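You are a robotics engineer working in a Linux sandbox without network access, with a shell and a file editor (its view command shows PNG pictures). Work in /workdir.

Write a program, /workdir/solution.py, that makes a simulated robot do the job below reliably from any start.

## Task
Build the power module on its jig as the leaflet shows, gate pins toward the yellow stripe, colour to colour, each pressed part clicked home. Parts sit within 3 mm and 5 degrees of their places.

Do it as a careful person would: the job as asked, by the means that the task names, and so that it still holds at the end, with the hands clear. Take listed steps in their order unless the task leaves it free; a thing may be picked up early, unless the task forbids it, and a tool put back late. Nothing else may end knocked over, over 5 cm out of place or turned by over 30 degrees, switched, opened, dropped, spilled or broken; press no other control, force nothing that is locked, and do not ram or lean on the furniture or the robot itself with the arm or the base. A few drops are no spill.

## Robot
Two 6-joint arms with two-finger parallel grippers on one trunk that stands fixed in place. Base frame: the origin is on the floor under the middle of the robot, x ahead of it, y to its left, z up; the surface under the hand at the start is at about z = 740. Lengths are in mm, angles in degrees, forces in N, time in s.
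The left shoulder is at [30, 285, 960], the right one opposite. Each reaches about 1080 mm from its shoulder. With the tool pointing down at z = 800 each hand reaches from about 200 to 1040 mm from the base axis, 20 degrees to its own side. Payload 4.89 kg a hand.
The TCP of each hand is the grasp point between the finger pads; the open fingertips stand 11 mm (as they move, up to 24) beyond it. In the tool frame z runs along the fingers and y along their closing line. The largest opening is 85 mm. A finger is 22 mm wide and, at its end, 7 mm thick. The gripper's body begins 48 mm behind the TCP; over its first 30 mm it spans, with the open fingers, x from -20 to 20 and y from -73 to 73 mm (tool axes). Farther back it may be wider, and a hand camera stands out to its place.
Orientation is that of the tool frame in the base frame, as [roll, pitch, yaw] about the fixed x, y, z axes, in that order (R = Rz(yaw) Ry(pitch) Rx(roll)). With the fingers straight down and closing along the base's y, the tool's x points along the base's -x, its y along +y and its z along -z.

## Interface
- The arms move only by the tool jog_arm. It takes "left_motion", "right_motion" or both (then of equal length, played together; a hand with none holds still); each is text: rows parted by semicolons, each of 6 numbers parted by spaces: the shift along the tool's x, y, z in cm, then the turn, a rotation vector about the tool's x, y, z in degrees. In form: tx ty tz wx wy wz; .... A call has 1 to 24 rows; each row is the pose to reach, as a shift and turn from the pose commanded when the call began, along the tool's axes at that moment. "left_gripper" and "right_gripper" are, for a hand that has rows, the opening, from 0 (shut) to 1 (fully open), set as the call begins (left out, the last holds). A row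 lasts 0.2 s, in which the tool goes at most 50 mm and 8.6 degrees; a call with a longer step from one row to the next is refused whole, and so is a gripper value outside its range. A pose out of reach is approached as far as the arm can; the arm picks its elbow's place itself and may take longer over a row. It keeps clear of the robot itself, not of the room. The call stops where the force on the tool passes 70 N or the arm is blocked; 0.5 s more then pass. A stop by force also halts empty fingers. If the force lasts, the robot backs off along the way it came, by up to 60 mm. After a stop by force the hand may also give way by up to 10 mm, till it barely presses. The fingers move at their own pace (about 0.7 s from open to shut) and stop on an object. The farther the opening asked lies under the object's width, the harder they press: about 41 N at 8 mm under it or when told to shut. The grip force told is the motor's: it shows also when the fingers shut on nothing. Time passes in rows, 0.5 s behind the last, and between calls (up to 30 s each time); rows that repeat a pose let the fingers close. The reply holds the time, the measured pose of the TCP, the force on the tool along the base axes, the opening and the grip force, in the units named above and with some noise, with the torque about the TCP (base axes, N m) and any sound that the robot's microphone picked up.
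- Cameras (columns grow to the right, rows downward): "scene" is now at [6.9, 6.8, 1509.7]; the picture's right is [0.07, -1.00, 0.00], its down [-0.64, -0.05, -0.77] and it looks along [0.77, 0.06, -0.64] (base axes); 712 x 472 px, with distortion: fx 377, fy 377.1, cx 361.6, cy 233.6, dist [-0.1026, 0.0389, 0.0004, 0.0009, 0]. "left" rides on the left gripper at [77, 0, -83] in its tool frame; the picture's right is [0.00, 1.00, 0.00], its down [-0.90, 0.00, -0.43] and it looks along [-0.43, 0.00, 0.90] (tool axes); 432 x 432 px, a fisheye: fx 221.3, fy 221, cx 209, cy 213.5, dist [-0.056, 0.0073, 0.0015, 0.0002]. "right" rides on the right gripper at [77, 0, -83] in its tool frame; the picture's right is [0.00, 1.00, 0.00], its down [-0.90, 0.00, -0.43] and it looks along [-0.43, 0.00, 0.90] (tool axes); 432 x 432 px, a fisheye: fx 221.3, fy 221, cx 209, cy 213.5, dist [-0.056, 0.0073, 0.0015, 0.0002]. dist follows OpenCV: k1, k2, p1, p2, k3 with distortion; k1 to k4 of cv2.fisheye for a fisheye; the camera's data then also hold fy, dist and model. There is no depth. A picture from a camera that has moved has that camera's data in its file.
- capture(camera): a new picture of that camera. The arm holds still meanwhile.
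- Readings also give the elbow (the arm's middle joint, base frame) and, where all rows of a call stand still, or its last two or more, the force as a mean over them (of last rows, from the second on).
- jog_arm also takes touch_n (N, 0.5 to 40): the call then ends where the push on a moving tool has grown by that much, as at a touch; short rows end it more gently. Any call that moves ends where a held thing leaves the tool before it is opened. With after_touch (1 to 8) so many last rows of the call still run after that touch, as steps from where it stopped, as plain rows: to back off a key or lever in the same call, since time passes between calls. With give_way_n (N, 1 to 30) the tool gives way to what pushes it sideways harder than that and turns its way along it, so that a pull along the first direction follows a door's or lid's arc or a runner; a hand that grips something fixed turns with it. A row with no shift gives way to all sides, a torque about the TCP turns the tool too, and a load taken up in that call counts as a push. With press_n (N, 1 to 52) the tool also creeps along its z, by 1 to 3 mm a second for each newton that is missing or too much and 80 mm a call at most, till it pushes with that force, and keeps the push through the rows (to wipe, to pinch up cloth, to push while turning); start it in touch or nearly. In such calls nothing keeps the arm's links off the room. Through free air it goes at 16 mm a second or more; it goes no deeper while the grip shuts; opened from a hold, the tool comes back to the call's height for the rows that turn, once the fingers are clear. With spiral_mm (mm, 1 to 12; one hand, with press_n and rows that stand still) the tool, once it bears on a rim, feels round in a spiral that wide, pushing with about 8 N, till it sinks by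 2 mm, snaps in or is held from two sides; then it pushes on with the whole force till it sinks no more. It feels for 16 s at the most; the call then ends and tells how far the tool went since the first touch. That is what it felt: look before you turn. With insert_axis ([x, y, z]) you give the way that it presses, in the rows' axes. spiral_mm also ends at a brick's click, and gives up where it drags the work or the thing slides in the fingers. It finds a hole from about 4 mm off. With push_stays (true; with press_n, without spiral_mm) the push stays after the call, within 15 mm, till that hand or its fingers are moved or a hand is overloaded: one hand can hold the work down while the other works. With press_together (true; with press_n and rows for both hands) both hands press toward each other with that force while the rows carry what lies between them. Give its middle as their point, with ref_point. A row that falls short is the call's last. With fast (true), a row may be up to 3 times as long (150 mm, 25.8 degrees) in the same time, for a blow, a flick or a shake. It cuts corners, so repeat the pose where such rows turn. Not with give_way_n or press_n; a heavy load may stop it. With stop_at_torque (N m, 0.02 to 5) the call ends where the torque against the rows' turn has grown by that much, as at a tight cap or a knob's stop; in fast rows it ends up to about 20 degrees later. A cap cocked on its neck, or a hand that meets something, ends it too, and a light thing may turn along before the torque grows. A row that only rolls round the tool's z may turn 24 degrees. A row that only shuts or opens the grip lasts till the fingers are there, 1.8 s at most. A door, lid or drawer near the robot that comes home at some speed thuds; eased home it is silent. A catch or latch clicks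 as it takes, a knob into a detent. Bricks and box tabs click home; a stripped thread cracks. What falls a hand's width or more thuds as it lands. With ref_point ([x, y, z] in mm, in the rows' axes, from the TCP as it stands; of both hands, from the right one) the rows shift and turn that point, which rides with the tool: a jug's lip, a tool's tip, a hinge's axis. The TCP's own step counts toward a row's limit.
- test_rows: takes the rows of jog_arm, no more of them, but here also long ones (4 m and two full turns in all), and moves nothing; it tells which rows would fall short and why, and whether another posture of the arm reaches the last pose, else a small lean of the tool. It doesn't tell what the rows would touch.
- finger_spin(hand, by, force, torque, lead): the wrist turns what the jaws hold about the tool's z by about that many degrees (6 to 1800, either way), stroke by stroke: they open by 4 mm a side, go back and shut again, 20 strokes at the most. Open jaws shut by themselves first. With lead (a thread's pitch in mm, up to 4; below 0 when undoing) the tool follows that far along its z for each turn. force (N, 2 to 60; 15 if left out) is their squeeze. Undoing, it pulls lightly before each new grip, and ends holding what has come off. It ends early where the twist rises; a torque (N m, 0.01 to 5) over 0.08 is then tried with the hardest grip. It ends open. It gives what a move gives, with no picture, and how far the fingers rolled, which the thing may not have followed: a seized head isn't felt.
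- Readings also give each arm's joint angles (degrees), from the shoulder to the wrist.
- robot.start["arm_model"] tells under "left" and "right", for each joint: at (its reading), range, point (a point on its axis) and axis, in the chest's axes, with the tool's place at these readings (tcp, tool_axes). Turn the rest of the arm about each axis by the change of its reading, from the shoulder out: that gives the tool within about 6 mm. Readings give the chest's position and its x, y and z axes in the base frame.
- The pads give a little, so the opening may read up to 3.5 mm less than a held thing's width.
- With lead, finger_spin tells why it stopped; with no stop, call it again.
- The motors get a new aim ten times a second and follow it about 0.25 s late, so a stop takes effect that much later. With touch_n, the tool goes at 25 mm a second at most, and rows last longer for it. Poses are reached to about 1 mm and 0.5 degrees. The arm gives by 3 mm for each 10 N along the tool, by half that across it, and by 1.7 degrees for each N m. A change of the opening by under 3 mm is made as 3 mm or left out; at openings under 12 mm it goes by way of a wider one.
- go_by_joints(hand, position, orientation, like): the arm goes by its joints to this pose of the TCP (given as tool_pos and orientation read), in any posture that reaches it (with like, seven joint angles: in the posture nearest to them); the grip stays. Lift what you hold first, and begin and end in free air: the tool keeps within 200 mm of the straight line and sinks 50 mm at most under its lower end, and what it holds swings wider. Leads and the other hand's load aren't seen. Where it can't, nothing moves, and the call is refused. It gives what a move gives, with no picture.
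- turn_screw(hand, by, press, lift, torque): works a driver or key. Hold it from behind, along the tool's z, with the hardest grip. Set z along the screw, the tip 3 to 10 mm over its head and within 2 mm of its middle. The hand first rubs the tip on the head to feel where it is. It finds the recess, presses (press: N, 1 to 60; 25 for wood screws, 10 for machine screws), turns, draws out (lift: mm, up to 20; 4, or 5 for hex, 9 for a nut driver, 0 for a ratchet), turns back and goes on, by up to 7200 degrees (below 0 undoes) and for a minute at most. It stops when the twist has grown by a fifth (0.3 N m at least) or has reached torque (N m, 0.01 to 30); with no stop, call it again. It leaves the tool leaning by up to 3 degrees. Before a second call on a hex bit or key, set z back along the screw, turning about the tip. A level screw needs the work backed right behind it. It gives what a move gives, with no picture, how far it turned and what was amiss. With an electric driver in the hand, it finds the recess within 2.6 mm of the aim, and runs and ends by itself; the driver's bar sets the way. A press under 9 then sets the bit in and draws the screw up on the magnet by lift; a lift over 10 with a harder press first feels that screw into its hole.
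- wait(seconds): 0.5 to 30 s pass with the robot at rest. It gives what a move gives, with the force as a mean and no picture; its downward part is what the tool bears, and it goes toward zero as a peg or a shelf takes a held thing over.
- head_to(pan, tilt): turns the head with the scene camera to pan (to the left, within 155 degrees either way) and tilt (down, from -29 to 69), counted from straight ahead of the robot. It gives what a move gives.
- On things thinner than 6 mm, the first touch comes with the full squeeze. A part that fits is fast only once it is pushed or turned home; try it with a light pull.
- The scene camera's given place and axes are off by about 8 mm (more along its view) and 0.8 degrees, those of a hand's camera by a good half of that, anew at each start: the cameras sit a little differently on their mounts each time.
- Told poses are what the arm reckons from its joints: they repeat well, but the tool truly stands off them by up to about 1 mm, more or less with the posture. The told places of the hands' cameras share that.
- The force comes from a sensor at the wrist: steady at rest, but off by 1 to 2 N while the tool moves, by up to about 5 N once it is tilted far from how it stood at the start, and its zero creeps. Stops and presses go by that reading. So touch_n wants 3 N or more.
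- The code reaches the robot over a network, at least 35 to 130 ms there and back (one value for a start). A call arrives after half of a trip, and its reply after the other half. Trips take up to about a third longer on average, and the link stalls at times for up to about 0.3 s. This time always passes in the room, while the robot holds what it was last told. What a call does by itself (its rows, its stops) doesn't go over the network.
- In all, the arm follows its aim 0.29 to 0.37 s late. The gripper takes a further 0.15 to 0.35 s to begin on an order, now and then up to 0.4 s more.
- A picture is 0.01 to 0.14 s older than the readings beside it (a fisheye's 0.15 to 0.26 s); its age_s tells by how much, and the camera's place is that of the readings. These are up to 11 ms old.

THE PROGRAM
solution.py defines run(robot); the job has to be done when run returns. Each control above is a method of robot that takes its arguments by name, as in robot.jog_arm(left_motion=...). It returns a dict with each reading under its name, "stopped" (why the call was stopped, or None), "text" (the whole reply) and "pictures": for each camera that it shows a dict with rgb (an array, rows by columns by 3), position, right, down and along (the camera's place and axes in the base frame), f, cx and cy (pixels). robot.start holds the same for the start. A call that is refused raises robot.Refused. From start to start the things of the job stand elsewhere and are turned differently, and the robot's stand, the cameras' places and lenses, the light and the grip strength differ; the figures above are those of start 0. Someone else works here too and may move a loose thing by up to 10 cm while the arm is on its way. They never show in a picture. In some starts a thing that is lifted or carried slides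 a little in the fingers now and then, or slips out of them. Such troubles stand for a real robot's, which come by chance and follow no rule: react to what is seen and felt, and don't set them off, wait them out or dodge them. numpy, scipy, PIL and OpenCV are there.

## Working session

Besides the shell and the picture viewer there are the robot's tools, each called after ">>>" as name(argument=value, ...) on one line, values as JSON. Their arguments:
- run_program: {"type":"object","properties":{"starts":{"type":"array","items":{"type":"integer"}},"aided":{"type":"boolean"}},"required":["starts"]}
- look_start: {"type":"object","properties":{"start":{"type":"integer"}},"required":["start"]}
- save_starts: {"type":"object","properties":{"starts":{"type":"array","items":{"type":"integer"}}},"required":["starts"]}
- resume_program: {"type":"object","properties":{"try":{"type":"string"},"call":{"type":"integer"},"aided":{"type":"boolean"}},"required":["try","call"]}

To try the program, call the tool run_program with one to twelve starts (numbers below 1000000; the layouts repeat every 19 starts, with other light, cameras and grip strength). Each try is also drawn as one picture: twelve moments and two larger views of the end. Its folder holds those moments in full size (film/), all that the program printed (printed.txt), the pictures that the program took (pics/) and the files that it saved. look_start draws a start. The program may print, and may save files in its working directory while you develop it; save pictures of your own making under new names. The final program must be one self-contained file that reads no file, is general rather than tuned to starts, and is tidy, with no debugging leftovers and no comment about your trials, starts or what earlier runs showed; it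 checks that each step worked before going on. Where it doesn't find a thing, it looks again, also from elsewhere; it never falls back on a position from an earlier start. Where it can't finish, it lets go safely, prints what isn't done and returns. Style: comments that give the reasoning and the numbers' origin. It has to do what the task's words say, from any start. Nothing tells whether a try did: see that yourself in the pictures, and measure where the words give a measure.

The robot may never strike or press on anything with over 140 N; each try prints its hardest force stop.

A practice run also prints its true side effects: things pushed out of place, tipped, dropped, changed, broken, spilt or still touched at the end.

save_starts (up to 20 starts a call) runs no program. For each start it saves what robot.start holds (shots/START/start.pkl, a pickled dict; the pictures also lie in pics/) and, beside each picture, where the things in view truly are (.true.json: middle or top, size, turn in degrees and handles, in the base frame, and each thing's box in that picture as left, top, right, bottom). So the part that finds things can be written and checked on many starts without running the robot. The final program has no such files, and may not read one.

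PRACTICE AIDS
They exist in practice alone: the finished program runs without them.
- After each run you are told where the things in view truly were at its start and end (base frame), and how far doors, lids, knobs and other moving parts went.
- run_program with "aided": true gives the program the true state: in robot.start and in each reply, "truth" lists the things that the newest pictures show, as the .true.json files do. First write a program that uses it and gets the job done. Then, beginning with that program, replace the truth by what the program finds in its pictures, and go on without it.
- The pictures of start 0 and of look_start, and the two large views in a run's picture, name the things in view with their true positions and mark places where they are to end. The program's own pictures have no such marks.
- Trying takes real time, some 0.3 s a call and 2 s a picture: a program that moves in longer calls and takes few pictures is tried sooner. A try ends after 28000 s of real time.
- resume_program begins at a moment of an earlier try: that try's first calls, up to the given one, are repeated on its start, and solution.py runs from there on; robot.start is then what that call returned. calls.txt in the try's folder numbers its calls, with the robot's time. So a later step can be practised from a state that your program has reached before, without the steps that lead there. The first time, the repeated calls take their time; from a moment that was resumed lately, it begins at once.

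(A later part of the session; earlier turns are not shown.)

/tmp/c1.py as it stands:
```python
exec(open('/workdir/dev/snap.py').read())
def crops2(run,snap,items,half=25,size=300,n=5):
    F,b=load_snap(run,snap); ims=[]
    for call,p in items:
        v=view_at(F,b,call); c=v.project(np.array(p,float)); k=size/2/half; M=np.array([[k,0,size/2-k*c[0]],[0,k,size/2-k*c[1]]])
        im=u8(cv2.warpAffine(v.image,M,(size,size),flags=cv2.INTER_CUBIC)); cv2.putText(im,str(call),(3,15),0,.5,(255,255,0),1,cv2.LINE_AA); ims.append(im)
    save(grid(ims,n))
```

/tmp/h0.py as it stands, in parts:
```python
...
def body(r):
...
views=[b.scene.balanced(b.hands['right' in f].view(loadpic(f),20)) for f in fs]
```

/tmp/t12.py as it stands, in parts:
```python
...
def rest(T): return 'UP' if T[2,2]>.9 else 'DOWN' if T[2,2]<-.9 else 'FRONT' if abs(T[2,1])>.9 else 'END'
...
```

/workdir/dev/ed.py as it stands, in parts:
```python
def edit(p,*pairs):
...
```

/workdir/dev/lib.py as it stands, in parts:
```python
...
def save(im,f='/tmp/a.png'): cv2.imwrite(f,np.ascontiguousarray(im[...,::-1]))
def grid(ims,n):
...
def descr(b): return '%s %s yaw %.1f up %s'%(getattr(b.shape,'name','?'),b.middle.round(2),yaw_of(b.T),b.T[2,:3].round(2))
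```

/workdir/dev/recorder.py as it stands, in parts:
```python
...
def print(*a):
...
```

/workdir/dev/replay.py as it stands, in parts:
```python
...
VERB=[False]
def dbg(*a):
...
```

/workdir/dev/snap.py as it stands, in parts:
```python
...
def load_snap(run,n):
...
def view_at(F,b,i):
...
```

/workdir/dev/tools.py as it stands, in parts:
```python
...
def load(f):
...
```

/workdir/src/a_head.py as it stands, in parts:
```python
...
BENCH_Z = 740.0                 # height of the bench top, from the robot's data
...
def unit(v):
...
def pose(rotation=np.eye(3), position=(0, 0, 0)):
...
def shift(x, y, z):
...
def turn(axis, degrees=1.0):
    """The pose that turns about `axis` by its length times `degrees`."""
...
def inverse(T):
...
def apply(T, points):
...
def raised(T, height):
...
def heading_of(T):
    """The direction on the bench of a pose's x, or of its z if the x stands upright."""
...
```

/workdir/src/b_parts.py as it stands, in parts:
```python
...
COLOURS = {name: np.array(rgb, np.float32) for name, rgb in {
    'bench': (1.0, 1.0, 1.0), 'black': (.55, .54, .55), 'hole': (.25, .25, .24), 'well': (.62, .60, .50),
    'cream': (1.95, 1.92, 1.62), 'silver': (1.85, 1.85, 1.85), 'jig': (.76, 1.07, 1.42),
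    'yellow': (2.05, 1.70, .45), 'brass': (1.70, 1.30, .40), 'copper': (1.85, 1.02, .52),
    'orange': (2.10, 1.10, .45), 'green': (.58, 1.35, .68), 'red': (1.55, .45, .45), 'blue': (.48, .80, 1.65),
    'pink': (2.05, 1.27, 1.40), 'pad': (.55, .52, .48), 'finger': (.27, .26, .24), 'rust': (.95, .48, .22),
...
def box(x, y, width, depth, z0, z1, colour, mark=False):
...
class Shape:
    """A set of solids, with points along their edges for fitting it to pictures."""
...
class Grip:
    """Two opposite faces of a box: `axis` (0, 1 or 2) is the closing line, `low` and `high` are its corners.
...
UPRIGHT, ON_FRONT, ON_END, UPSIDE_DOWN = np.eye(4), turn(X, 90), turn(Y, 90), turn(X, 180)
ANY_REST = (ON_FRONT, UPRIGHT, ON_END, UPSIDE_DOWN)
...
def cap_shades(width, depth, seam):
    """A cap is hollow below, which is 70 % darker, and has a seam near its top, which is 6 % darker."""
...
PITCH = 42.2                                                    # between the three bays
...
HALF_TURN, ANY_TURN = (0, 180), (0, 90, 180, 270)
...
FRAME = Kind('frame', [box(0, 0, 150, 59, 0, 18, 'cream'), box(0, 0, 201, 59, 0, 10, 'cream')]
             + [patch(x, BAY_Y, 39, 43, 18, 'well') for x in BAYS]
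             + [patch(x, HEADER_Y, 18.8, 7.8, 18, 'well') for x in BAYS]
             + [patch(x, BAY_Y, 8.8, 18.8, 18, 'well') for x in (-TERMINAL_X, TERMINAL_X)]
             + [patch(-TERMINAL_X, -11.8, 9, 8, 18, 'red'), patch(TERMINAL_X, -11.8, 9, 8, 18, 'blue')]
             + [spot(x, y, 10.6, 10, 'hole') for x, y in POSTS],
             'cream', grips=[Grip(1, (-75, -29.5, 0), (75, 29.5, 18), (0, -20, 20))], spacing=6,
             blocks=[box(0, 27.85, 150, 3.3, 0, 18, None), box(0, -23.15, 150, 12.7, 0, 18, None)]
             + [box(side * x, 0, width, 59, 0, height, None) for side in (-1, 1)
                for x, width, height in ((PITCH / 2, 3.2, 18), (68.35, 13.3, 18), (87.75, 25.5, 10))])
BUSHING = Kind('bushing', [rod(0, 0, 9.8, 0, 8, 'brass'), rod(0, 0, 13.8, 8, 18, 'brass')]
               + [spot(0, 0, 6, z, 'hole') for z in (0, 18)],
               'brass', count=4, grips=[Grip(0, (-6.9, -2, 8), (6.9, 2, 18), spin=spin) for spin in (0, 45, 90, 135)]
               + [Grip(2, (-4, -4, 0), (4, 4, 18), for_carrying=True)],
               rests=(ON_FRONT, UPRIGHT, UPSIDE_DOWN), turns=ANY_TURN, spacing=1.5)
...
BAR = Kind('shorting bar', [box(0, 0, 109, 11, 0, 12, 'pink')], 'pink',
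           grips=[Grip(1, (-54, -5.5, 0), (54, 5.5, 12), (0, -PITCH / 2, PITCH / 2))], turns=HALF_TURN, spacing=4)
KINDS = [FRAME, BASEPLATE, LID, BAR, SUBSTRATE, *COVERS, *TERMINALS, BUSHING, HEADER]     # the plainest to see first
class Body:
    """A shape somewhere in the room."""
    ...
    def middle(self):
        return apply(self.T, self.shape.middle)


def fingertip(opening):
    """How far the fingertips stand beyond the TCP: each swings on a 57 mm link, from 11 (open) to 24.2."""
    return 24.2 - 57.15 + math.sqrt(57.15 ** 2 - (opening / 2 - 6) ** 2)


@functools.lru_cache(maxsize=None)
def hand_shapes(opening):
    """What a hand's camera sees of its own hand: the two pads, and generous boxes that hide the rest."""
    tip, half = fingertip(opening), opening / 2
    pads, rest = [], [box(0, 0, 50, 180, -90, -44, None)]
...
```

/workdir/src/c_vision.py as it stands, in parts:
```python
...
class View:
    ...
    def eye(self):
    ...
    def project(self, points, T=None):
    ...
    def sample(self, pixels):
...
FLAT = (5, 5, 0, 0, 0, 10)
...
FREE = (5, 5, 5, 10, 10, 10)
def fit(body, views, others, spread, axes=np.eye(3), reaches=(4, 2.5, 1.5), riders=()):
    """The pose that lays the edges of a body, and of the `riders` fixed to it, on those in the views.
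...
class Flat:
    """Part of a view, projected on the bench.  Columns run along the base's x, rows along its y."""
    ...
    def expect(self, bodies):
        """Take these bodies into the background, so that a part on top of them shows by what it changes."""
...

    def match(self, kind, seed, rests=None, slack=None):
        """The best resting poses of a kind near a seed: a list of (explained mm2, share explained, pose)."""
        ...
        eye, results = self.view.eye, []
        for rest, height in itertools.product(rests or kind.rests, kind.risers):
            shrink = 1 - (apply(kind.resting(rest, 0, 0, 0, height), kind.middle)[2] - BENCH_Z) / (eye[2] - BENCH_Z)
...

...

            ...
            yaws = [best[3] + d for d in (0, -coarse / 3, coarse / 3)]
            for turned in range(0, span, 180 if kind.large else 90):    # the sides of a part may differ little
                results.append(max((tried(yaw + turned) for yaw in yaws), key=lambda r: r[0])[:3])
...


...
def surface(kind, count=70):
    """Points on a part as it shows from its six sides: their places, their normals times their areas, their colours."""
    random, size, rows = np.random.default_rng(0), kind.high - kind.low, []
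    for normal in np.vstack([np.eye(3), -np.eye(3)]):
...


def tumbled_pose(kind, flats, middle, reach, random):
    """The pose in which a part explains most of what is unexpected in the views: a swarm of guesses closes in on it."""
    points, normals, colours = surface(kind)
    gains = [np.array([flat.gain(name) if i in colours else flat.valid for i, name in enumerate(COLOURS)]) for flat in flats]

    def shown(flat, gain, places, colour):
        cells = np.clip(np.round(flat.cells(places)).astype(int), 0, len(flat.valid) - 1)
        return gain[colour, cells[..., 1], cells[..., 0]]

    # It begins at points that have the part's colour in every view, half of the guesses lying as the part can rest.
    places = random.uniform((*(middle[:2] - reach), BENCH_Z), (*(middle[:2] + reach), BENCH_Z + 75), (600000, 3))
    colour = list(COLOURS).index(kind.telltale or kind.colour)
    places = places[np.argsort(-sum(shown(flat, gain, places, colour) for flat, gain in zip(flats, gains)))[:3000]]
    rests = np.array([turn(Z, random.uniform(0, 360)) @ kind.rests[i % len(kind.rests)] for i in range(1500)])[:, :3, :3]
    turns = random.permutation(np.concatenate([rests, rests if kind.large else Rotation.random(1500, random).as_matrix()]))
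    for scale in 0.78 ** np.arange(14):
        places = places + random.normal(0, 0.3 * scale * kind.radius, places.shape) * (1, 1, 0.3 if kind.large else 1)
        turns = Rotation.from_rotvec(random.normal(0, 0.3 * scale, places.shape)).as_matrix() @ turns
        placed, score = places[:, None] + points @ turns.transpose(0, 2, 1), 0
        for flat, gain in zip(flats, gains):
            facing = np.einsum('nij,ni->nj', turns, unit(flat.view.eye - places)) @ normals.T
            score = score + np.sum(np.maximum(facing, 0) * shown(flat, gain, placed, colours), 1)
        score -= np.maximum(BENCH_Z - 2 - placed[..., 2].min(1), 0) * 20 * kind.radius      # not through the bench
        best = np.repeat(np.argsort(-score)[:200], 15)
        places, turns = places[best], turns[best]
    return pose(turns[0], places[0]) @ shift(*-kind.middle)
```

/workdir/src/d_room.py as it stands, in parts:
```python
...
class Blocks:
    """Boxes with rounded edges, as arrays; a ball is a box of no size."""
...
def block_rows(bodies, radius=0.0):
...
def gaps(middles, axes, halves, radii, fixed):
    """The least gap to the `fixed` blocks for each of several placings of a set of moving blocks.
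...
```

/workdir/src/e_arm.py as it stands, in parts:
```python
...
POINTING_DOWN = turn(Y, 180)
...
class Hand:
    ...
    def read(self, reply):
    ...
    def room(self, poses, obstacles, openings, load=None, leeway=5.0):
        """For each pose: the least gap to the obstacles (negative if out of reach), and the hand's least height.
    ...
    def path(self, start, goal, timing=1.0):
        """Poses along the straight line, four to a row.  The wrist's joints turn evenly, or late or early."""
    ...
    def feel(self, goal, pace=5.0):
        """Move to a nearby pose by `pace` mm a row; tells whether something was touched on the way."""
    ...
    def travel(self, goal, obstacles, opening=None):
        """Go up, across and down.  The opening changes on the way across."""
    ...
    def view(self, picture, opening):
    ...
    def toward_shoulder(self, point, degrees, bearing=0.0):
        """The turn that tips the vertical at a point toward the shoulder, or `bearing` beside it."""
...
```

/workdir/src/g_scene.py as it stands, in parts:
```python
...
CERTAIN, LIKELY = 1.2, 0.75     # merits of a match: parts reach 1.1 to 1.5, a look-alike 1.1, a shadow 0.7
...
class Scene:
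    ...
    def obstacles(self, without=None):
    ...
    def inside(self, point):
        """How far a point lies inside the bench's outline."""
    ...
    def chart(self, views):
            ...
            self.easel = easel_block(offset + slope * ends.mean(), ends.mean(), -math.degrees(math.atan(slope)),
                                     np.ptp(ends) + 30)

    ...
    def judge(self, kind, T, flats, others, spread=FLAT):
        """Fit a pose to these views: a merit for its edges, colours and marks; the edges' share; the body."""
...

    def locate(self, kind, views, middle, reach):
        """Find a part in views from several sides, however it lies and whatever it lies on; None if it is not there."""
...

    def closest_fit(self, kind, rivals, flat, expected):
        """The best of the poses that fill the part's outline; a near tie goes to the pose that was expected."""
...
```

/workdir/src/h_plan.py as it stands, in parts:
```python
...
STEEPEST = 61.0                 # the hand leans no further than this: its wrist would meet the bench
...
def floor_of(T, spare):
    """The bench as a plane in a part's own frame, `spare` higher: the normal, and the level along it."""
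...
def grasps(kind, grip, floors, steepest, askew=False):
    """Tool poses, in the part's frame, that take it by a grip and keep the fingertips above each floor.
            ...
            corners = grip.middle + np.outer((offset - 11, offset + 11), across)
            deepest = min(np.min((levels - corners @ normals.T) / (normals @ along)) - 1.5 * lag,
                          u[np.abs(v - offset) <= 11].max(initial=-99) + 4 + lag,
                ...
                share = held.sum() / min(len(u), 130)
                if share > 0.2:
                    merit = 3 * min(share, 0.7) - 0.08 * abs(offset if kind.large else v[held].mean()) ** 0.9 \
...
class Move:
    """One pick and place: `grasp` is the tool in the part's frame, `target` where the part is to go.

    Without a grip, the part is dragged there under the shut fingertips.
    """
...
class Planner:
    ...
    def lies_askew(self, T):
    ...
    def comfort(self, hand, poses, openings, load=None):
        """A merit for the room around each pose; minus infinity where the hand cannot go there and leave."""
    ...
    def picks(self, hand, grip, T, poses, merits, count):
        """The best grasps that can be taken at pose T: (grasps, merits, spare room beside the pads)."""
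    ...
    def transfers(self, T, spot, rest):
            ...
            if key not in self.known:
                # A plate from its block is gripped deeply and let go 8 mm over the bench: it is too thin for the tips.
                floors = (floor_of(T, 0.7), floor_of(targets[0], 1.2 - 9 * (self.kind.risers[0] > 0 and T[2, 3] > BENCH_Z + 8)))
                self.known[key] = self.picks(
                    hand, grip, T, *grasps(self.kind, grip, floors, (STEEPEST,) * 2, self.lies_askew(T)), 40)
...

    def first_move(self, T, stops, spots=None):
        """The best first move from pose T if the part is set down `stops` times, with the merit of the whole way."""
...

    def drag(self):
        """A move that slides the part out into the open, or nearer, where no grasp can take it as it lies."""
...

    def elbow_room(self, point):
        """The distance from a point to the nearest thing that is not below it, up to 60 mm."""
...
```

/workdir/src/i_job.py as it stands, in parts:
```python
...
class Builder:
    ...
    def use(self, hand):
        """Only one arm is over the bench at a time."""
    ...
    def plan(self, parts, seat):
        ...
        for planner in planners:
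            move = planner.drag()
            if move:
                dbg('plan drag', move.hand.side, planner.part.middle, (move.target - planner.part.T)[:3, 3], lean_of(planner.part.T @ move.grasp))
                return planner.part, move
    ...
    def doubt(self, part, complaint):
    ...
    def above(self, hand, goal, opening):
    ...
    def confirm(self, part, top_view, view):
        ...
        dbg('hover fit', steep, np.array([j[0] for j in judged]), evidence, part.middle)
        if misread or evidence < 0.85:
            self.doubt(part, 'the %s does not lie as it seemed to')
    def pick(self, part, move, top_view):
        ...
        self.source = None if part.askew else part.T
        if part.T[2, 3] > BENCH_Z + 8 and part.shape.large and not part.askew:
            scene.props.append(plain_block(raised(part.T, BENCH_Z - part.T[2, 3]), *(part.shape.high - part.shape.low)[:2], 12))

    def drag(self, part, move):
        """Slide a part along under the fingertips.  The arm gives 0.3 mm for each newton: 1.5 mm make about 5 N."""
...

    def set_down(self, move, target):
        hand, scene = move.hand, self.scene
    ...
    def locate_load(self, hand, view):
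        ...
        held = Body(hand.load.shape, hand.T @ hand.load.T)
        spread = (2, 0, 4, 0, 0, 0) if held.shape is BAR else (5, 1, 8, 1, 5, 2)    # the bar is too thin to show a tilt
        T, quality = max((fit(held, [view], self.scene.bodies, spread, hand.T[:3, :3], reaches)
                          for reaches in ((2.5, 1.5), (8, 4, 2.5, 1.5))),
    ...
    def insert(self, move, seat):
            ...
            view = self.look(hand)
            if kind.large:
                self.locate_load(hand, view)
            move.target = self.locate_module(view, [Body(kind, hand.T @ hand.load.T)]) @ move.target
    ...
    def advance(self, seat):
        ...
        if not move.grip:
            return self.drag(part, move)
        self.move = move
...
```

```bash
cd /workdir; for s in 12 17 18 6 8 10; do echo "== $s"; awk -v n=14 '/=====/{on=($4==n)} on' runs/017_start$s/dbg.txt | grep -v -e rival -e dropped -e stray -e module -e heard -e ' press' -e ' feel' -e 'in hand' -e survey -e ===== | grep -v 'found [^l]' | cut -d' ' -f1,3- | sed 's/  */ /g; s/\[ /[/g; s/ \]/]/g; s/-\?0\. /0 /g; s/-\?0\.\]/0]/g; s/^\[//; s/PRINT the//' | cut -c1-110 | head -$([ $s = 12 ] && echo 22 || echo 9); done
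```

```text
== 12
498 plan lid stops 1 right w 47.0 lean 12.0 12.0 to [736. -208. 740] merit -3.62 12
502 found lid 1.61 [981.66 -151.26 755.]
502 plan lid stops 1 right w 47.0 lean 12.0 12.0 to [736. -208. 740] merit -3.6 12
505 hover fit True [1.22] 1.45 [981.52 -151.21 755.]
507 at grasp False [0.79 -0.23 -0.17] [0 0.21 0.03]
508 opening 0.0 47.0
510  fingers did not get hold of the lid as they should
519 located lid [1.2 1.2 1.2 1.01 1.01 1.01] [973.4 -152.78 754.68] [0 0 1.]
519 -> 1.2 False [973.39 -152.78 755.] -76.11
519 plan lid stops 1 right w 47.0 lean 12.0 12.0 to [736. -208. 740] merit -5.52 12
523 at grasp False [0.03 0.43 -0.1] [0 0 -0.01]
524 opening 0.0 47.0
526  fingers did not get hold of the lid as they should
535 located lid [1.19 1.19 1.19 0.99 0.99 0.98] [970.14 -153.6 754.57] [0 0 1.]
535 -> 1.18 False [970.11 -153.55 755.] -75.71
535 plan lid stops 1 right w 47.0 lean 12.0 12.0 to [736. -208. 740] merit -7.53 12
539 at grasp False [0.49 -0.02 -0.21] [-0.1 -0.27 0.15]
540 opening 0.0 47.0
542  fingers did not get hold of the lid as they should
551 located lid [1.27 1.27 1.27 1.27 1.27 1.27] [958.18 -157.85 750.15] [0 0.34 0.94]
551 -> 1.27 True [958.18 -157.85 750.15] -76.86
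551 plan lid stops 1 right w 47.0 lean 21.26 7.5 to [736. -208. 740] merit -0.54 11
== 17
510 plan lid stops 1 right w 47.0 lean 12.0 12.0 to [868. -232. 740] merit -3.2 18
514 found lid 1.64 [997.54 -204.74 755.]
514 plan lid stops 1 right w 47.0 lean 12.0 12.0 to [868. -232. 740] merit -3.2 18
516 hover fit True [1.35] 1.78 [997.8 -205.17 755.]
518 at grasp False [-0.66 -0.22 -0.06] [-0.1 0.02 -0.08]
519 opening 0.0 47.0
521  fingers did not get hold of the lid as they should
528 located lid [1.29 1.29 1.29 1.16 1.16 1.16] [991.14 -206.29 754.92] [-0.01 0 1.]
528 -> 1.3 False [991.13 -206.29 755.] -71.74
== 18
514 located lid [1.28 1.27 1.27 1.15 1.15 1.14] [894.57 -188.09 754.96] [0 0.01 1.]
514 -> 1.28 False [894.55 -188.08 755.] -83.52
514 plan lid stops 1 right w 47.0 lean 0.0 0.0 to [760 -172. 740] merit 0.14 18
519 at grasp False [0.02 0.24 0.25] [-0.1 -0.1 -0.12]
524 set down True 3.8 [0 0.2 1.2]
526 plan lid stops 0 left w 47.0 lean 0.0 0.0 to [876.21 50.02 779.] merit -0.22 2
529 found lid 1.61 [760.45 -172.22 743.]
529 plan lid stops 0 left w 47.0 lean 0.0 0.0 to [876.21 50.02 779.] merit -0.22 2
531 hover fit True [1.37] 1.82 [760.47 -171.96 743.]
== 6
497 plan lid stops 1 right w 47.0 lean 22.5 22.5 to [736. 332. 740] merit -0.69 18
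500 found lid 1.54 [909.47 -64.25 755.]
500 plan lid stops 1 right w 47.0 lean 22.5 22.5 to [736. 332. 740] merit -0.7 18
502 hover fit True [1.07] 0.78 [909.22 -64.23 755.]
502  lid does not lie as it seemed to
509 located lid [1.13 1.13 1.13 0.97 0.97 0.97] [909.39 -64.15 755.22] [0 -0.01 1.]
509 -> 1.14 False [909.42 -64.13 755.] -94.94
509 plan lid stops 1 right w 47.0 lean 22.5 22.5 to [736. 332. 740] merit -0.7 18
513 at grasp False [-0.26 -0.04 -0.19] [0.46 -0.2 0.15]
== 8
506 plan lid stops 1 right w 47.0 lean 22.5 22.5 to [760 320 740] merit -1.06 64
509 found lid 1.52 [907.22 -203.24 755.]
509 plan lid stops 1 right w 47.0 lean 22.5 22.5 to [760 320 740] merit -1.07 64
511 hover fit True [1.08] 0.84 [907.2 -203.48 755.]
511  lid does not lie as it seemed to
518 located lid [1.21 1.21 1.21 1.05 1.05 1.05] [907.06 -203.04 754.27] [0 -0.01 1.]
518 -> 1.21 False [906.99 -203.09 755.] -87.04
518 plan lid stops 1 right w 47.0 lean 22.5 22.5 to [760 320 740] merit -1.07 64
522 at grasp False [0.31 0.26 0.45] [-0.09 0.3 -0.22]
== 10
541 plan lid stops 1 right w 47.0 lean 30.0 30.0 to [748. -148. 740] merit -1.64 42
544 found lid 1.55 [1007.32 -253.94 755.]
544 plan lid stops 1 right w 47.0 lean 30.0 30.0 to [748. -148. 740] merit -1.62 42
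546 hover fit True [1.06] 0.69 [1007.25 -253.83 755.]
546  lid does not lie as it seemed to
553 located lid [1.2 1.2 1.2 1.03 1.03 1.02] [1007.45 -253.42 754.85] [0 -0.01 1.]
553 -> 1.2 False [1007.45 -253.43 755.] -100.72
553 plan lid stops 1 right w 47.0 lean 30.0 30.0 to [748. -148. 740] merit -1.64 42
557 at grasp False [0.07 -0.19 0.13] [0.04 0 0.07]
```

```bash
cd /workdir; cat > /tmp/e1.py <<'E'
exec(open('/tmp/c1.py').read())
F,b=load_snap('017_start9',13)
ims=[]
for call in (494,504,508):
    v=view_at(F,b,call); im=u8(cv2.resize(v.image,None,fx=1.4,fy=1.4))
    e=b.scene.easel; c=apply(e.T,e.shape.corners)
    for i,j in ((0,1),(1,2),(2,3),(3,0),(0,4),(3,7)):
        p=v.project(np.linspace(c[i],c[j] if j<4 else c[i]+(c[j]-c[i])*.3,60))*1.4
        for q in p: cv2.circle(im,(int(q[0]),int(q[1])),1,(255,0,255),-1)
    ims.append(im)
save(grid(ims,3))
print(apply(e.T,e.shape.corners)[:4], b.scene.outline)
for x in b.scene.loose+b.scene.strays: print(descr(x))
E
python3 /tmp/e1.py
```

```text
[[1004.   -183.    740.  ]
 [1040.54 -183.    723.73]
 [1040.54  271.    723.73]
 [1004.    271.    740.  ]] [[ 608. -640.]
 [1232. -640.]
 [1232.  740.]
 [ 608.  740.]]
lid [ 925.77 -215.36  755.  ] yaw -92.2 up [0. 0. 1.]
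shorting bar [ 786.46 -431.76  746.  ] yaw 109.8 up [0. 0. 1.]
orange cover [ 861.88 -155.76  745.5 ] yaw -163.4 up [0. 1. 0.]
green cover [ 790.22 -147.05  745.5 ] yaw 78.9 up [0. 1. 0.]
yellow cover [ 932.58 -106.99  745.5 ] yaw 89.9 up [0. 1. 0.]
header [1044.94 -216.8   743.5 ] yaw -7.9 up [0. 1. 0.]
```

View /tmp/a.png

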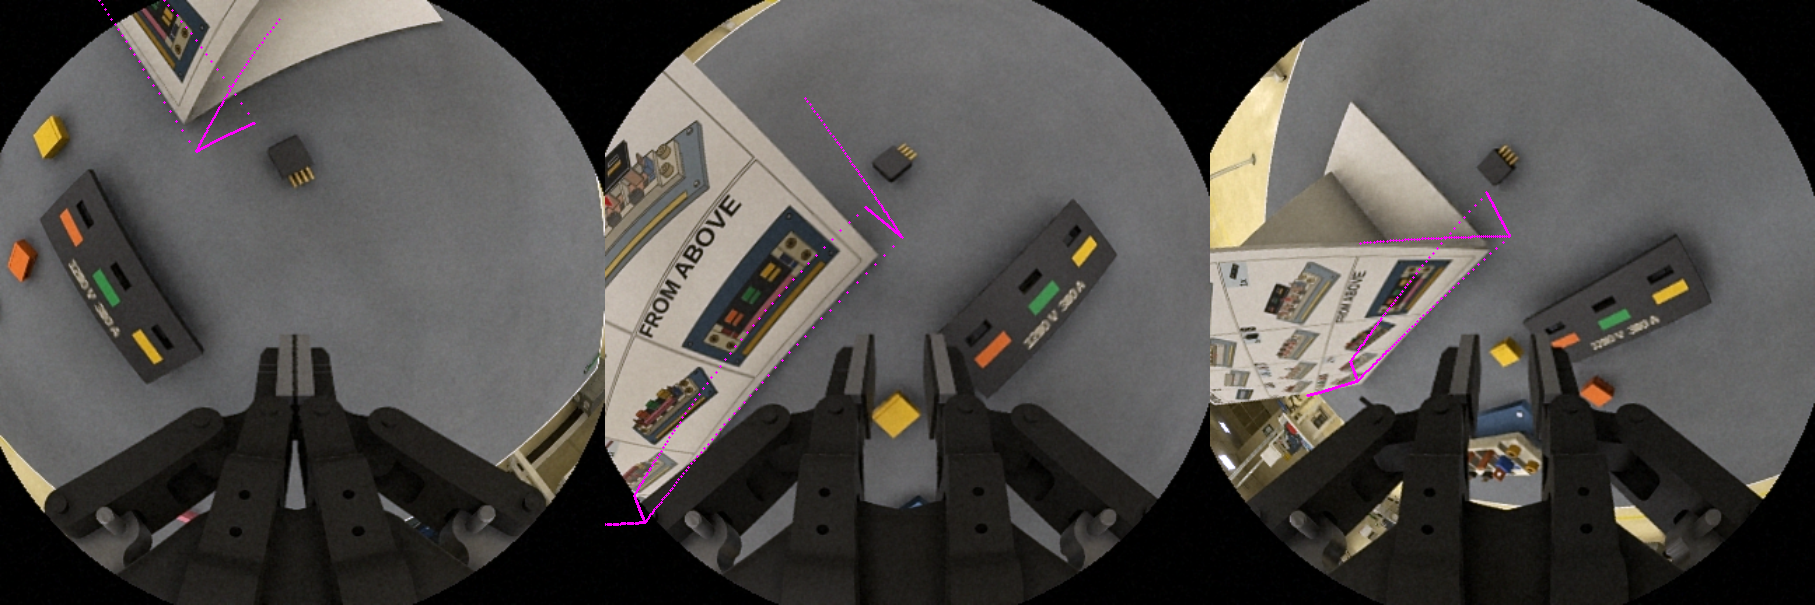

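```bash
cd /workdir; cat > /tmp/e2.py <<'E'
exec(open('/workdir/dev/lib.py').read())
for r in sorted(glob.glob('runs/01[67]_start*')):
    s=int(r.split('start')[1]); 
    if not os.path.exists(r+'/snap0.pkl'): continue
    d=pickle.load(open(r+'/snap0.pkl','rb')); hi,T=d['easel']
    tr=None
    for f in glob.glob('shots/%d/pics/*.true.json'%(s if s<21 else s%19)):
        j=json.load(open(f)); 
        for t in (j if isinstance(j,list) else j['things']):
            if 'leaf' in t['name'] or 'easel' in t['name'] or 'stand' in t['name']: tr=t
    foot=apply(T,np.array([-20,0,0.]))
    print(s, foot[:2].round(0), 'w',2*hi[1], 'yaw %.1f'%heading_of(T), tr and {k:v for k,v in tr.items() if k not in('box','name')})
E
python3 /tmp/e2.py | cut -c1-200
```

```text
10 [1054.   92.] w 438.0 yaw 9.1 None
11 [1028.  102.] w 458.0 yaw -2.3 None
12 [1089.  186.] w 426.0 yaw 9.1 None
14 [1034.   60.] w 454.0 yaw -4.6 None
15 [1020. -104.] w 454.0 yaw -2.3 None
16 [1024.   76.] w 446.0 yaw -4.6 None
18 [1075.   90.] w 442.0 yaw 6.8 None
19 [1020.  -32.] w 454.0 yaw 0.0 None
20 [1016.  114.] w 450.0 yaw 6.8 None
22 [1020.  -18.] w 450.0 yaw 2.3 None
7 [1040.   90.] w 458.0 yaw 0.0 None
9 [1008.   46.] w 450.0 yaw 0.0 None
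10 [1053.   92.] w 438.0 yaw 9.1 None
12 [1090.  186.] w 426.0 yaw 9.1 None
13 [1024.   42.] w 450.0 yaw 0.0 None
15 [1020. -106.] w 458.0 yaw -2.3 None
17 [1030.   96.] w 438.0 yaw 9.1 None
18 [1075.   90.] w 442.0 yaw 6.8 None
19 [1020.  -34.] w 458.0 yaw 0.0 None
5 [1000.   64.] w 454.0 yaw 2.3 None
6 [992. 122.] w 450.0 yaw 4.6 None
7 [1040.   92.] w 454.0 yaw 2.3 None
8 [1066.  252.] w 414.0 yaw -11.3 None
9 [1004.   44.] w 454.0 yaw 0.0 None
```

```bash
cd /workdir; for s in 5 7 10 12 13 17 18 8 6; do grep -h PRINT runs/017_start$s/dbg.txt | grep -v -e lid -e 'bar ' -e built | sed "s/^/$s /; s/ [0-9]*s\] PRINT the//" | cut -c1-90; done; for s in 5 10 12; do grep -B7 -A7 -e 'get hold of the [hb]' runs/017_start$s/dbg.txt | grep -e plan -e 'at grasp' -e opening -e hover -e '\->' -e located| cut -d' ' -f1,3- | sed 's/  */ /g; s/\[ /[/g; s/ \]/]/g; s/-\?0\. /0 /g; s/-\?0\.\]/0]/g; s/^\[//' | cut -c1-120; echo; done
```

```text
5 [107 fingers did not get hold of the bushing as they should
7 [534 orange cover slipped out of the fingers
7 [535 left arm stopped on its way: stopped in row 2 (left hand): the held thing left the 
7 [583 green cover slipped out of the fingers
10 [366 blue terminal slipped out of the fingers
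10 [400 fingers did not get hold of the header as they should
10 [635 green cover slipped out of the fingers
12 [417 fingers did not get hold of the header as they should
18 [357 blue terminal is no longer where it was
100 plan bushing stops 1 left w 13.8 lean 30.0 60.0 to [760 236. 740.05] merit 2.4 14
102 hover fit True [1.22] 1.71 [914.27 89.98 746.9]
104 at grasp False [-0.25 -0.75 -0.3] [-0.22 -0.1 -0.03]
105 opening 0.0 13.8
114 located bushing [1.05 1.05 1. 0.81 0.81 0.81] [918.78 164.15 746.29] [-0.49 -0.85 0.2]
114 -> 1.33 False [919.26 165.44 746.9] -19.79
114 plan bushing stops 1 left w 13.8 lean 45.0 45.0 to [736. 260 740.05] merit 2.91 25

392 plan header stops 2 right w 18.0 lean 0.0 0.0 to [766.5 -88.74 743.5] merit 3.14 110
395 hover fit True [1.29] 1.56 [948.71 -419.13 743.5]
397 at grasp False [0.25 -0.12 0.02] [-0.1 0 0.36]
398 opening 0.0 18.0
407 located header [1.14 1.14 1.14 1.14 1.12 1.12] [899.25 -430.1 743.57] [0.03 -1. -0.04]
407 -> 1.13 False [899.26 -430.04 743.5] 169.46
407 plan header stops 1 right w 18.0 lean 45.0 45.0 to [760 -112. 740] merit 0.65 18
410 at grasp False [0.14 -0.12 -0.44] [-0.05 0.2 0.05]
419 plan header stops 0 left w 7.0 lean 0.0 0.0 to [847.19 92.97 769.] merit 1.78 2

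410 plan header stops 1 left w 18.0 lean 45.0 45.0 to [748. 104. 740] merit 0.7 18
412 hover fit True [1.17] 1.4 [665.16 -30.51 743.5]
414 at grasp False [0.3 0.27 -0.27] [0.25 -0.1 -0.05]
415 opening 0.0 18.0
425 located header [0.16 0.16 0.11 0.11 0.11 0.11] [640.76 -17.26 744.28] [-0.13 -0.87 0.48]
```

```bash
cd /workdir; cat > /tmp/b2.py <<'E'
exec(open('/tmp/c1.py').read())
F,b=load_snap('017_start6',18)
for call,p in ((701,(700,-99)),(704,(700.5,-98.7)),(730,(700.2,-102.4)),(656,(939.5,-261))):
    v=view_at(F,b,call); fl=Flat(v,p,130,1.0)
    T=fl.match(BAR,np.array(p),[ON_FRONT])[0][2]; body=Body(BAR,T); body.T,q=fit(body,[v],[],FLAT)
    zs=np.arange(0,12.1,.5); pts=np.array([[(x,5.5,z) for x in np.linspace(-45,45,31)] for z in zs])
    prof=v.sample(v.project(apply(body.T,pts))).mean((1,2))
    print(call,'%.2f'%q,(prof/np.median(prof)*100).round().astype(int))
E
python3 /tmp/b2.py
```

```text
701 0.95 [ 72  86  96 101 102 102 102 102 102 102 102 102 102 101 100  97  95  95  97  99 101 100  95  87  74]
704 0.97 [ 70  84  94 100 101 102 101 101 101 101 101 101 102 101 100  97  94  94  97 100 102 101  96  87  74]
730 0.95 [ 73  86  96 100 103 103 102 102 102 102 102 102 102 101  99  96  94  94  96  99 101 100  95  86  73]
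656 0.50 [ 68  87  98 101 101 100 100 100 100 100 100 100 100 100 100 100 100 101 102 101  97  84  64  45  37]
```

```bash
cd /workdir; cp -r src /tmp/src_017; cat > /tmp/p1.py <<'E'
exec(open('dev/ed.py').read())
edit('src/b_parts.py',
("""           grips=[Grip(1, (-54, -5.5, 0), (54, 5.5, 12), (0, -PITCH / 2, PITCH / 2))], turns=HALF_TURN, spacing=4)""",
"""           grips=[Grip(axis, (-54, -5.5, 0), (54, 5.5, 12), (0, -PITCH / 2, PITCH / 2), for_carrying=axis == 2)
                  for axis in (1, 2)],
           rests=ANY_REST, turns=HALF_TURN, spacing=4, shades=cap_shades(109, 11, 8.25))"""),
("""             blocks=[box(0, 27.85, 150, 3.3, 0, 18, None), box(0, -23.15, 150, 12.7, 0, 18, None)]
             + [box(side * x, 0, width, 59, 0, height, None) for side in (-1, 1)""",
"""             blocks=[box(0, 27.85, 150, 3.3, 0, 18, 'cream'), box(0, -23.15, 150, 12.7, 0, 18, 'cream')]
             + [box(side * x, 0, width, 59, 0, height, 'cream') for side in (-1, 1)"""),
("""        return apply(self.T, self.shape.middle)
""","""        return apply(self.T, self.shape.middle)

    @property
    def base(self):
        \"\"\"The height of its lowest point over the bench.\"\"\"
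        return apply(self.T, self.shape.corners)[:, 2].min() - BENCH_Z
"""))
edit('src/c_vision.py',
("def match(self, kind, seed, rests=None, slack=None):","def match(self, kind, seed, heights=None, slack=None):"),
("itertools.product(rests or kind.rests, kind.risers)","itertools.product(kind.rests, heights or kind.risers)"),
("range(0, span, 180 if kind.large else 90):    # the sides","range(0, span, 90):       # the sides"),
(("@functools.lru_cache(maxsize=None)\ndef surface","    random, size, rows"),"""@functools.lru_cache(maxsize=None)
def surface(kind, count=50):
    \"\"\"Points on a part as it shows from its six sides: their places, their normals times their areas, their colours.\"\"\"
"""),
(("def tumbled_pose","    return pose(turns[0]"),'''def tumbled_pose(kind, flats, middle, reach, random):
    """The pose in which a part explains most of what is unexpected in the views: a swarm of guesses closes in on it."""
    points, normals, colours = surface(kind)
    used, colours = np.unique(colours, return_inverse=True)
    names = [list(COLOURS)[index] for index in used]
    gains = [np.array([flat.gain(name) for name in names]) for flat in flats]

    def shown(flat, gain, places, colour):
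        cells = np.clip(np.round(flat.cells(places)).astype(int), 0, len(flat.valid) - 1)
        return gain[colour, cells[..., 1], cells[..., 0]]

    def scores(places, turns):
        placed = places[:, None] + points @ turns.transpose(0, 2, 1)
        score = np.minimum(placed[..., 2].min(1) - BENCH_Z + 2, 0) * 20 * kind.radius       # not through the bench
        for flat, gain in zip(flats, gains):
            facing = np.einsum('nij,ni->nj', turns, unit(flat.view.eye - places)) @ normals.T
            score += np.sum(np.maximum(facing, 0) * shown(flat, gain, placed, colours), 1)
        return score

    # It begins at points that have the part's colour in every view, half of the guesses lying as the part can rest.
    places = random.uniform((*(middle[:2] - reach), BENCH_Z), (*(middle[:2] + reach), BENCH_Z + 75), (300000, 3))
    colour = names.index(kind.telltale or kind.colour)
    places = places[np.argsort(-sum(shown(flat, gain, places, colour) for flat, gain in zip(flats, gains)))[:3000]]
    rests = np.array([turn(Z, random.uniform(0, 360)) @ kind.rests[i % len(kind.rests)] for i in range(1500)])[:, :3, :3]
    turns = random.permutation(np.concatenate([rests, rests if kind.large else Rotation.random(1500, random).as_matrix()]))
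    for scale in 0.78 ** np.arange(14):
        places = places + random.normal(0, 0.3 * scale * kind.radius, places.shape) * (1, 1, 0.3 if kind.large else 1)
        turns = Rotation.from_rotvec(random.normal(0, 0.3 * scale, places.shape)).as_matrix() @ turns
        score = np.concatenate(list(map(scores, np.split(places, 10), np.split(turns, 10))))    # in lots, to spare memory
        best = np.repeat(np.argsort(-score)[:200], 15)
        places, turns = places[best], turns[best]
'''))
edit('src/g_scene.py',
("np.ptp(ends) + 30)","max(np.ptp(ends), 420) + 26)"),
(("    def locate(self","    def closest_fit"),'''    def ledges(self, point):
        """The heights over the bench on which a part with its middle near this point may rest."""
        blocks = Blocks(block_rows(self.bodies))
        local = np.einsum('fij,fi->fj', blocks.axes, point - blocks.middles)
        below = np.all(np.abs(local[:, :2]) < blocks.halves[:, :2] + 4, 1) & (blocks.axes[:, 2, 2] > 0.99)
        heights = {0, *np.round((blocks.middles + blocks.halves)[below, 2] - BENCH_Z)}
        return [height for height in heights if -3 < point[2] - BENCH_Z - height < 32]

    def locate(self, kind, views, middle, reach):
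        """Find a part in views from several sides, however it lies and whatever it lies on; None if it is not there."""
        flats = [Flat(view, middle, reach + kind.radius + 70, 1.0 + kind.large, [self.easel])
                 .expect(self.props + self.module + self.loose) for view in views]
        hollow = [Body(Shape(FRAME.blocks, 1e4), body.T) if body.shape is FRAME else body for body in self.bodies]

        def likeness(T):
            return np.mean([flat.likeness(Body(kind, T)) for flat in flats])

        def judged(poses, count, spread):
            fits = [self.judge(kind, T, flats, hollow, spread)
                    for T in sorted(poses, key=likeness)[-count:] if likeness(T) > 0.1]
            return [(merit - 0.1 * any(spread[3:5]), body) for merit, _, body in fits if body.base > -2.5]

        # Its outline may hardly tell one end of a part from the other, so each guess is also tried turned over.
        random = np.random.default_rng(len(self.doubts))
        guesses = [tumbled_pose(kind, flats, middle, reach, random) for _ in range(3)]
        flips = [shift(*kind.middle) @ turn(axis, angle) @ shift(*-kind.middle) for axis, angle in
                 [(X, 0), *itertools.product(np.eye(3), (180, 90, -90))]]
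        found = judged([guess @ flip for guess in guesses for flip in flips], 24, FREE)
        place = apply(max(guesses, key=likeness), kind.middle)
        for flat in flats:
            seed = flat.low + flat.cells(place) * flat.step
            resting = [T for _, _, T in flat.match(kind, seed, self.ledges(place) + list(kind.risers))]
            found += judged(resting, 10, FLAT)
        merit, part = max(found, key=lambda entry: entry[0], default=(0, None))
        dbg('located', kind.name, np.sort([j[0] for j in found])[::-1][:6], part and part.middle, part and part.T[2, :3])
        if merit < LIKELY or self.inside(part.middle) < -5:
            return None
        part.surveyed = True
        part.askew = np.abs(part.T[2, :3]).max() < 1 - 1e-9 or round(part.base) not in kind.risers
        dbg('   ->', merit, part.askew, part.middle, heading_of(part.T))
        return part

'''))
edit('src/h_plan.py',
("np.min((levels - corners @ normals.T) / (normals @ along)) - 1.5 * lag,","np.min((levels - corners @ normals.T) / (normals @ along) - (1.5 * lag, 0)),"),
("if share > 0.2:","if share > (0.5 if kind.large else 0.2):"),
("Without a grip, the part is dragged there under the shut fingertips.","Without a grip, the part is pushed there with the shut fingertips."),
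(("                # A plate from its block","                self.known[key] = self.picks("),
"""                # A plate from its block is too thin for the tips, and a part on its head leaves them too little room:
                # they are gripped deeply all the same, and let go some millimetres over the bench.
                fall = 9 * (self.kind.risers[0] > 0 and T[2, 3] > BENCH_Z + 8) + 5 * (self.kind is BUSHING and T[2, 2] < -0.9)
                floors = (floor_of(T, 0.7), floor_of(targets[0], 1.2 - fall))
"""),
("""            rests = [UPRIGHT] if stops == 1 else self.kind.rests if self.lies_askew(T) else \\
                [lying if T[2, 2] > -0.9 else ON_FRONT]
""","""            rests = [UPRIGHT] if stops == 1 else [lying] if not self.lies_askew(T) and self.can_right(lying) \\
                else filter(self.can_right, self.kind.rests)
"""),
("    def first_move(self",'''    def can_right(self, rest):
        """Whether one move is enough to stand the part up from this way of resting."""
        floors = tuple(floor_of(self.kind.resting(way, 0, 0, 0), spare) for way, spare in ((rest, 0.7), (UPRIGHT, 1.2)))
        return any(len(grasps(self.kind, grip, floors, (STEEPEST,) * 2)[0]) for grip in self.kind.grips)

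    def first_move(self'''),
(("    def drag(self):","    def elbow_room"),'''    def push(self):
        """A move that slides the part out into the open, or nearer, where no grasp can take it as it lies."""
        part, own, slides = self.part, Blocks(block_rows([self.part])), []
        for heading in range(0, 360, 15):
            steps = np.outer(np.arange(4, 61, 4), apply(turn(Z, heading), X))
            gap = gaps(own.middles + steps[:, None] + 2 * Z, np.tile(own.axes, (len(steps), 1, 1, 1)), own.halves, own.radii,
                       self.obstacles)
            ends = [end for end in part.middle + steps[np.minimum.accumulate(gap) > 0][3::3]
                    if self.scene.inside(end) > min(40, self.scene.inside(part.middle))]
            slides += [(self.elbow_room(end) - max(0, end[0] - 850) / 3, end - part.middle) for end in ends]
        for _, step in sorted(slides, key=lambda slide: -slide[0]):
            moves = [move for hand in self.hands for move in self.pushes(hand, step, own)]
            if moves:
                return max(moves, key=lambda move: move.merit)
        return None

    def pushes(self, hand, step, own):
        """The ways in which a hand can put its shut fingertips 2.5 mm behind the part, low down, and push it by `step`."""
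        part, way = self.part, unit(step)
        tip = np.array([(x, y, fingertip(0)) for x in (-11, 11) for y in (-7.3, 7.3)])
        backs = np.arange(0, self.kind.radius + 30, 1.5)
        for lean, bearing, yaw in [(0, 0, yaw) for yaw in ANY_TURN] + list(itertools.product((15, 30), (0, -35, 35), ANY_TURN)):
            T = hand.toward_shoulder(part.middle, lean, bearing) @ turn(Z, math.degrees(math.atan2(way[1], way[0])) + yaw) \\
                @ POINTING_DOWN
            corners = apply(T, tip)
            for height in (part.base + 1.5, part.middle[2] - BENCH_Z):
                low = shift(*part.middle[:2] - corners.mean(0)[:2], BENCH_Z + height - corners[:, 2].min()) @ T
                starts = np.array([shift(*-back * way) @ low for back in backs])
                for start in starts[hand.room(starts, own, (0,))[0] > 2.5][:1]:
                    way_through = np.array([shift(*share * step) @ start for share in np.linspace(0, 1, 6)])
                    merit = self.comfort(hand, way_through, (0,)).min() - lean / 40 - (height - part.base) / 20
                    if np.isfinite(merit):
                        yield Move(hand, None, 0, inverse(part.T) @ start, shift(*step) @ part.T, merit)

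'''))
edit('src/i_job.py',
("""            move = planner.drag()
            if move:
                dbg('plan drag'""","""            move = planner.push()
            if move:
                dbg('plan push'"""),
("evidence < 0.85","evidence < 0.6"),
("if part.T[2, 3] > BENCH_Z + 8 and part.shape.large and not part.askew:","if part.base > 8 and not part.askew:"),
(("    def drag(self, part","    def set_down"),'''    def push(self, part, move):
        """Slide a part along with the shut fingertips.  It may turn or fall over, so it is measured anew."""
        hand, start = move.hand, part.T @ move.grasp
        self.use(hand)
        hand.travel(self.above(hand, start, 0), self.scene.obstacles(), 0)
        if not (hand.feel(raised(start, 12)) or hand.feel(start, 2.5)):
            hand.feel(move.target @ move.grasp)
            part.T = shift(*(hand.T - start)[:2, 3], 0) @ part.T
        self.doubt(part, 'the %s has to be pushed into the open first')

'''),
("return self.drag(part, move)","return self.push(part, move)"),
("""        \"\"\"A long part may have slid or tipped between the pads, which tells at its ends.\"\"\"""","""        \"\"\"A plate may have slid or tipped between the pads, which tells at its ends.\"\"\""""),
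("""        spread = (2, 0, 4, 0, 0, 0) if held.shape is BAR else (5, 1, 8, 1, 5, 2)    # the bar is too thin to show a tilt
        T, quality = max((fit(held, [view], self.scene.bodies, spread, hand.T[:3, :3], reaches)""",
"""        T, quality = max((fit(held, [view], self.scene.bodies, (5, 1, 8, 1, 5, 2), hand.T[:3, :3], reaches)"""),
("            if kind.large:\n                self.locate_load","            if kind.large and kind is not BAR:      # the bar is too narrow to tell how far off it is\n                self.locate_load"),
)
E
cat dev/ed.py; python3 /tmp/p1.py && cat >> /tmp/h0.py <<'E'
VERB[0]=True
for vs,m,r in ((views[-3:],b.scene.module[0].middle,130),(views[:3],np.array([780,-150,750.]),110)):
    t=time.time(); p=b.scene.locate(BUSHING,vs,m,r); print(p and descr(p),time.time()-t, resource.getrusage(0).ru_maxrss/1e3)
E
python3 /tmp/h0.py | tail -6
```

```text
def edit(p,*pairs):
    p='/workdir/'+p; s=open(p).read()
    for a,b in pairs:
        if isinstance(a,tuple):
            i=s.index(a[0]); j=s.index(a[1],i) if a[1] else len(s); s=s[:i]+b+s[j:]
        else:
            assert s.count(a)==1,(p,a,s.count(a)); s=s.replace(a,b)
    open(p,'w').write(s)
located bushing [1.01 1.01 1.   0.76 0.4  0.4 ] [ 777.06 -123.24  759.05] [0. 0. 1.]
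   -> 1.01 True [ 777.06 -123.24  759.05] 33.14
bushing [ 777.06 -123.24  759.05] yaw 33.1 up [0. 0. 1.] 13.197581052780151 218.652
located bushing [0.98 0.97 0.5  0.5  0.49 0.46] [ 776.59 -123.09  759.05] [0. 0. 1.]
   -> 0.98 True [ 776.59 -123.09  759.05] 28.56
bushing [ 776.59 -123.09  759.05] yaw 28.6 up [0. 0. 1.] 11.445636510848999 260.652
```

```bash
cd /workdir; cat > /tmp/sv.py <<'E'
exec(open('/workdir/dev/snap.py').read())
def surveys(run):
    for l in open('/workdir/runs/%s/dbg.txt'%run):
        m=re.match(r'\[(\d+) \d+s\] survey (\d+) (\d+) \[(.*)\] (\d+)',l)
        if m: yield int(m[1]),KINDS[int(m[2])],int(m[3]),np.array(m[4].split(),float),int(m[5])
def survey_views(run,call,n):
    F,b=load_snap(run,'L%d'%call); caps=[i for i,l in enumerate(F.log[:call+1]) if l[0]=='capture'][-n:]
    return F,b,[view_at(F,b,i) for i in caps]
if __name__=='__main__':
  for run in sys.argv[1:]:
    run,_,only=run.partition(':')
    for call,kind,n,mid,reach in surveys(run):
        if only and str(call) not in only.split(','): continue
        F,b,views=survey_views(run,call,n); t=time.time(); out=[]
        globals()['dbg']=lambda *a: out.append(a)
        p=b.scene.locate(kind,views,mid,reach)
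        print(run[4:],call,out[0][2][:4],p and (descr(p),p.askew),'%.0fs'%(time.time()-t),flush=True)
E
(python3 /tmp/sv.py 017_start15 017_start12 017_start10 017_start5 > /tmp/o1 2>&1 &  python3 /tmp/sv.py 017_start6:687 017_start9:508 017_start17 017_start7 017_start8 017_start18 > /tmp/o2 2>&1; wait); cat /tmp/o1 /tmp/o2 | cut -c1-150
```

```text
start15 127 [0.22 0.22 0.22 0.22] None 8s
start15 274 [1.42 1.42 1.42 1.42] ('bushing [705.83 134.99 749.05] yaw -9.7 up [ 0.  0. -1.]', False) 11s
start15 297 [1.42 1.42 1.41 1.41] ('bushing [710.35 115.99 749.05] yaw -13.1 up [ 0.  0. -1.]', False) 11s
start12 425 [0.15 0.15 0.15 0.15] None 9s
start12 519 [1.2 1.2 1.2 1.1] ('lid [ 973.39 -152.78  755.  ] yaw -76.1 up [0. 0. 1.]', False) 13s
start12 535 [1.18 1.18 1.18 1.09] ('lid [ 970.11 -153.55  755.  ] yaw -75.7 up [0. 0. 1.]', False) 13s
start12 551 [1.17 1.17 1.17 1.17] ('lid [ 958.17 -157.85  750.15] yaw -76.9 up [-0.    0.34  0.94]', np.True_) 13s
start12 773 [1.35 1.35 1.35 1.35] ('shorting bar [803.15 148.43 746.  ] yaw 90.5 up [0. 0. 1.]', False) 12s
start10 407 [1.13 1.13 1.13 1.13] ('header [ 899.26 -430.04  743.5 ] yaw 169.5 up [0. 1. 0.]', False) 11s
start10 553 [1.2 1.2 1.2 1.1] ('lid [1007.45 -253.43  755.  ] yaw -100.7 up [0. 0. 1.]', False) 13s
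start5 114 [1.33 1.33 1.33 1.33] ('bushing [919.26 165.44 746.9 ] yaw -19.9 up [0. 1. 0.]', False) 12s
start6 687 [1.36 1.36 1.36 1.36] ('shorting bar [721.75  78.77 745.5 ] yaw 113.4 up [0. 1. 0.]', False) 12s
start9 508 [1.14 1.14 1.14 1.14] ('header [1044.11 -216.45  743.5 ] yaw -1.8 up [0. 1. 0.]', False) 11s
start17 528 [1.3  1.3  1.3  1.19] ('lid [ 991.13 -206.29  755.  ] yaw -71.7 up [0. 0. 1.]', False) 14s
start17 542 [1.3  1.3  1.3  1.19] ('lid [ 988.98 -207.29  755.  ] yaw -71.7 up [0. 0. 1.]', False) 14s
start17 557 [1.28 1.28 1.28 1.18] ('lid [ 985.91 -208.71  755.  ] yaw -71.5 up [0. 0. 1.]', False) 13s
start8 518 [1.21 1.21 1.21 1.11] ('lid [ 906.99 -203.09  755.  ] yaw -87.0 up [0. 0. 1.]', False) 13s
start18 366 [1.27 1.27 1.26 1.26] ('blue terminal [824.59 -79.06 759.  ] yaw 111.1 up [0. 0. 1.]', False) 11s
start18 372 [1.3 1.3 1.3 1.3] ('blue terminal [824.79 -78.89 759.  ] yaw 109.6 up [0. 0. 1.]', False) 11s
start18 514 [1.28 1.28 1.28 1.18] ('lid [ 894.55 -188.08  755.  ] yaw -83.5 up [0. 0. 1.]', False) 14s
```

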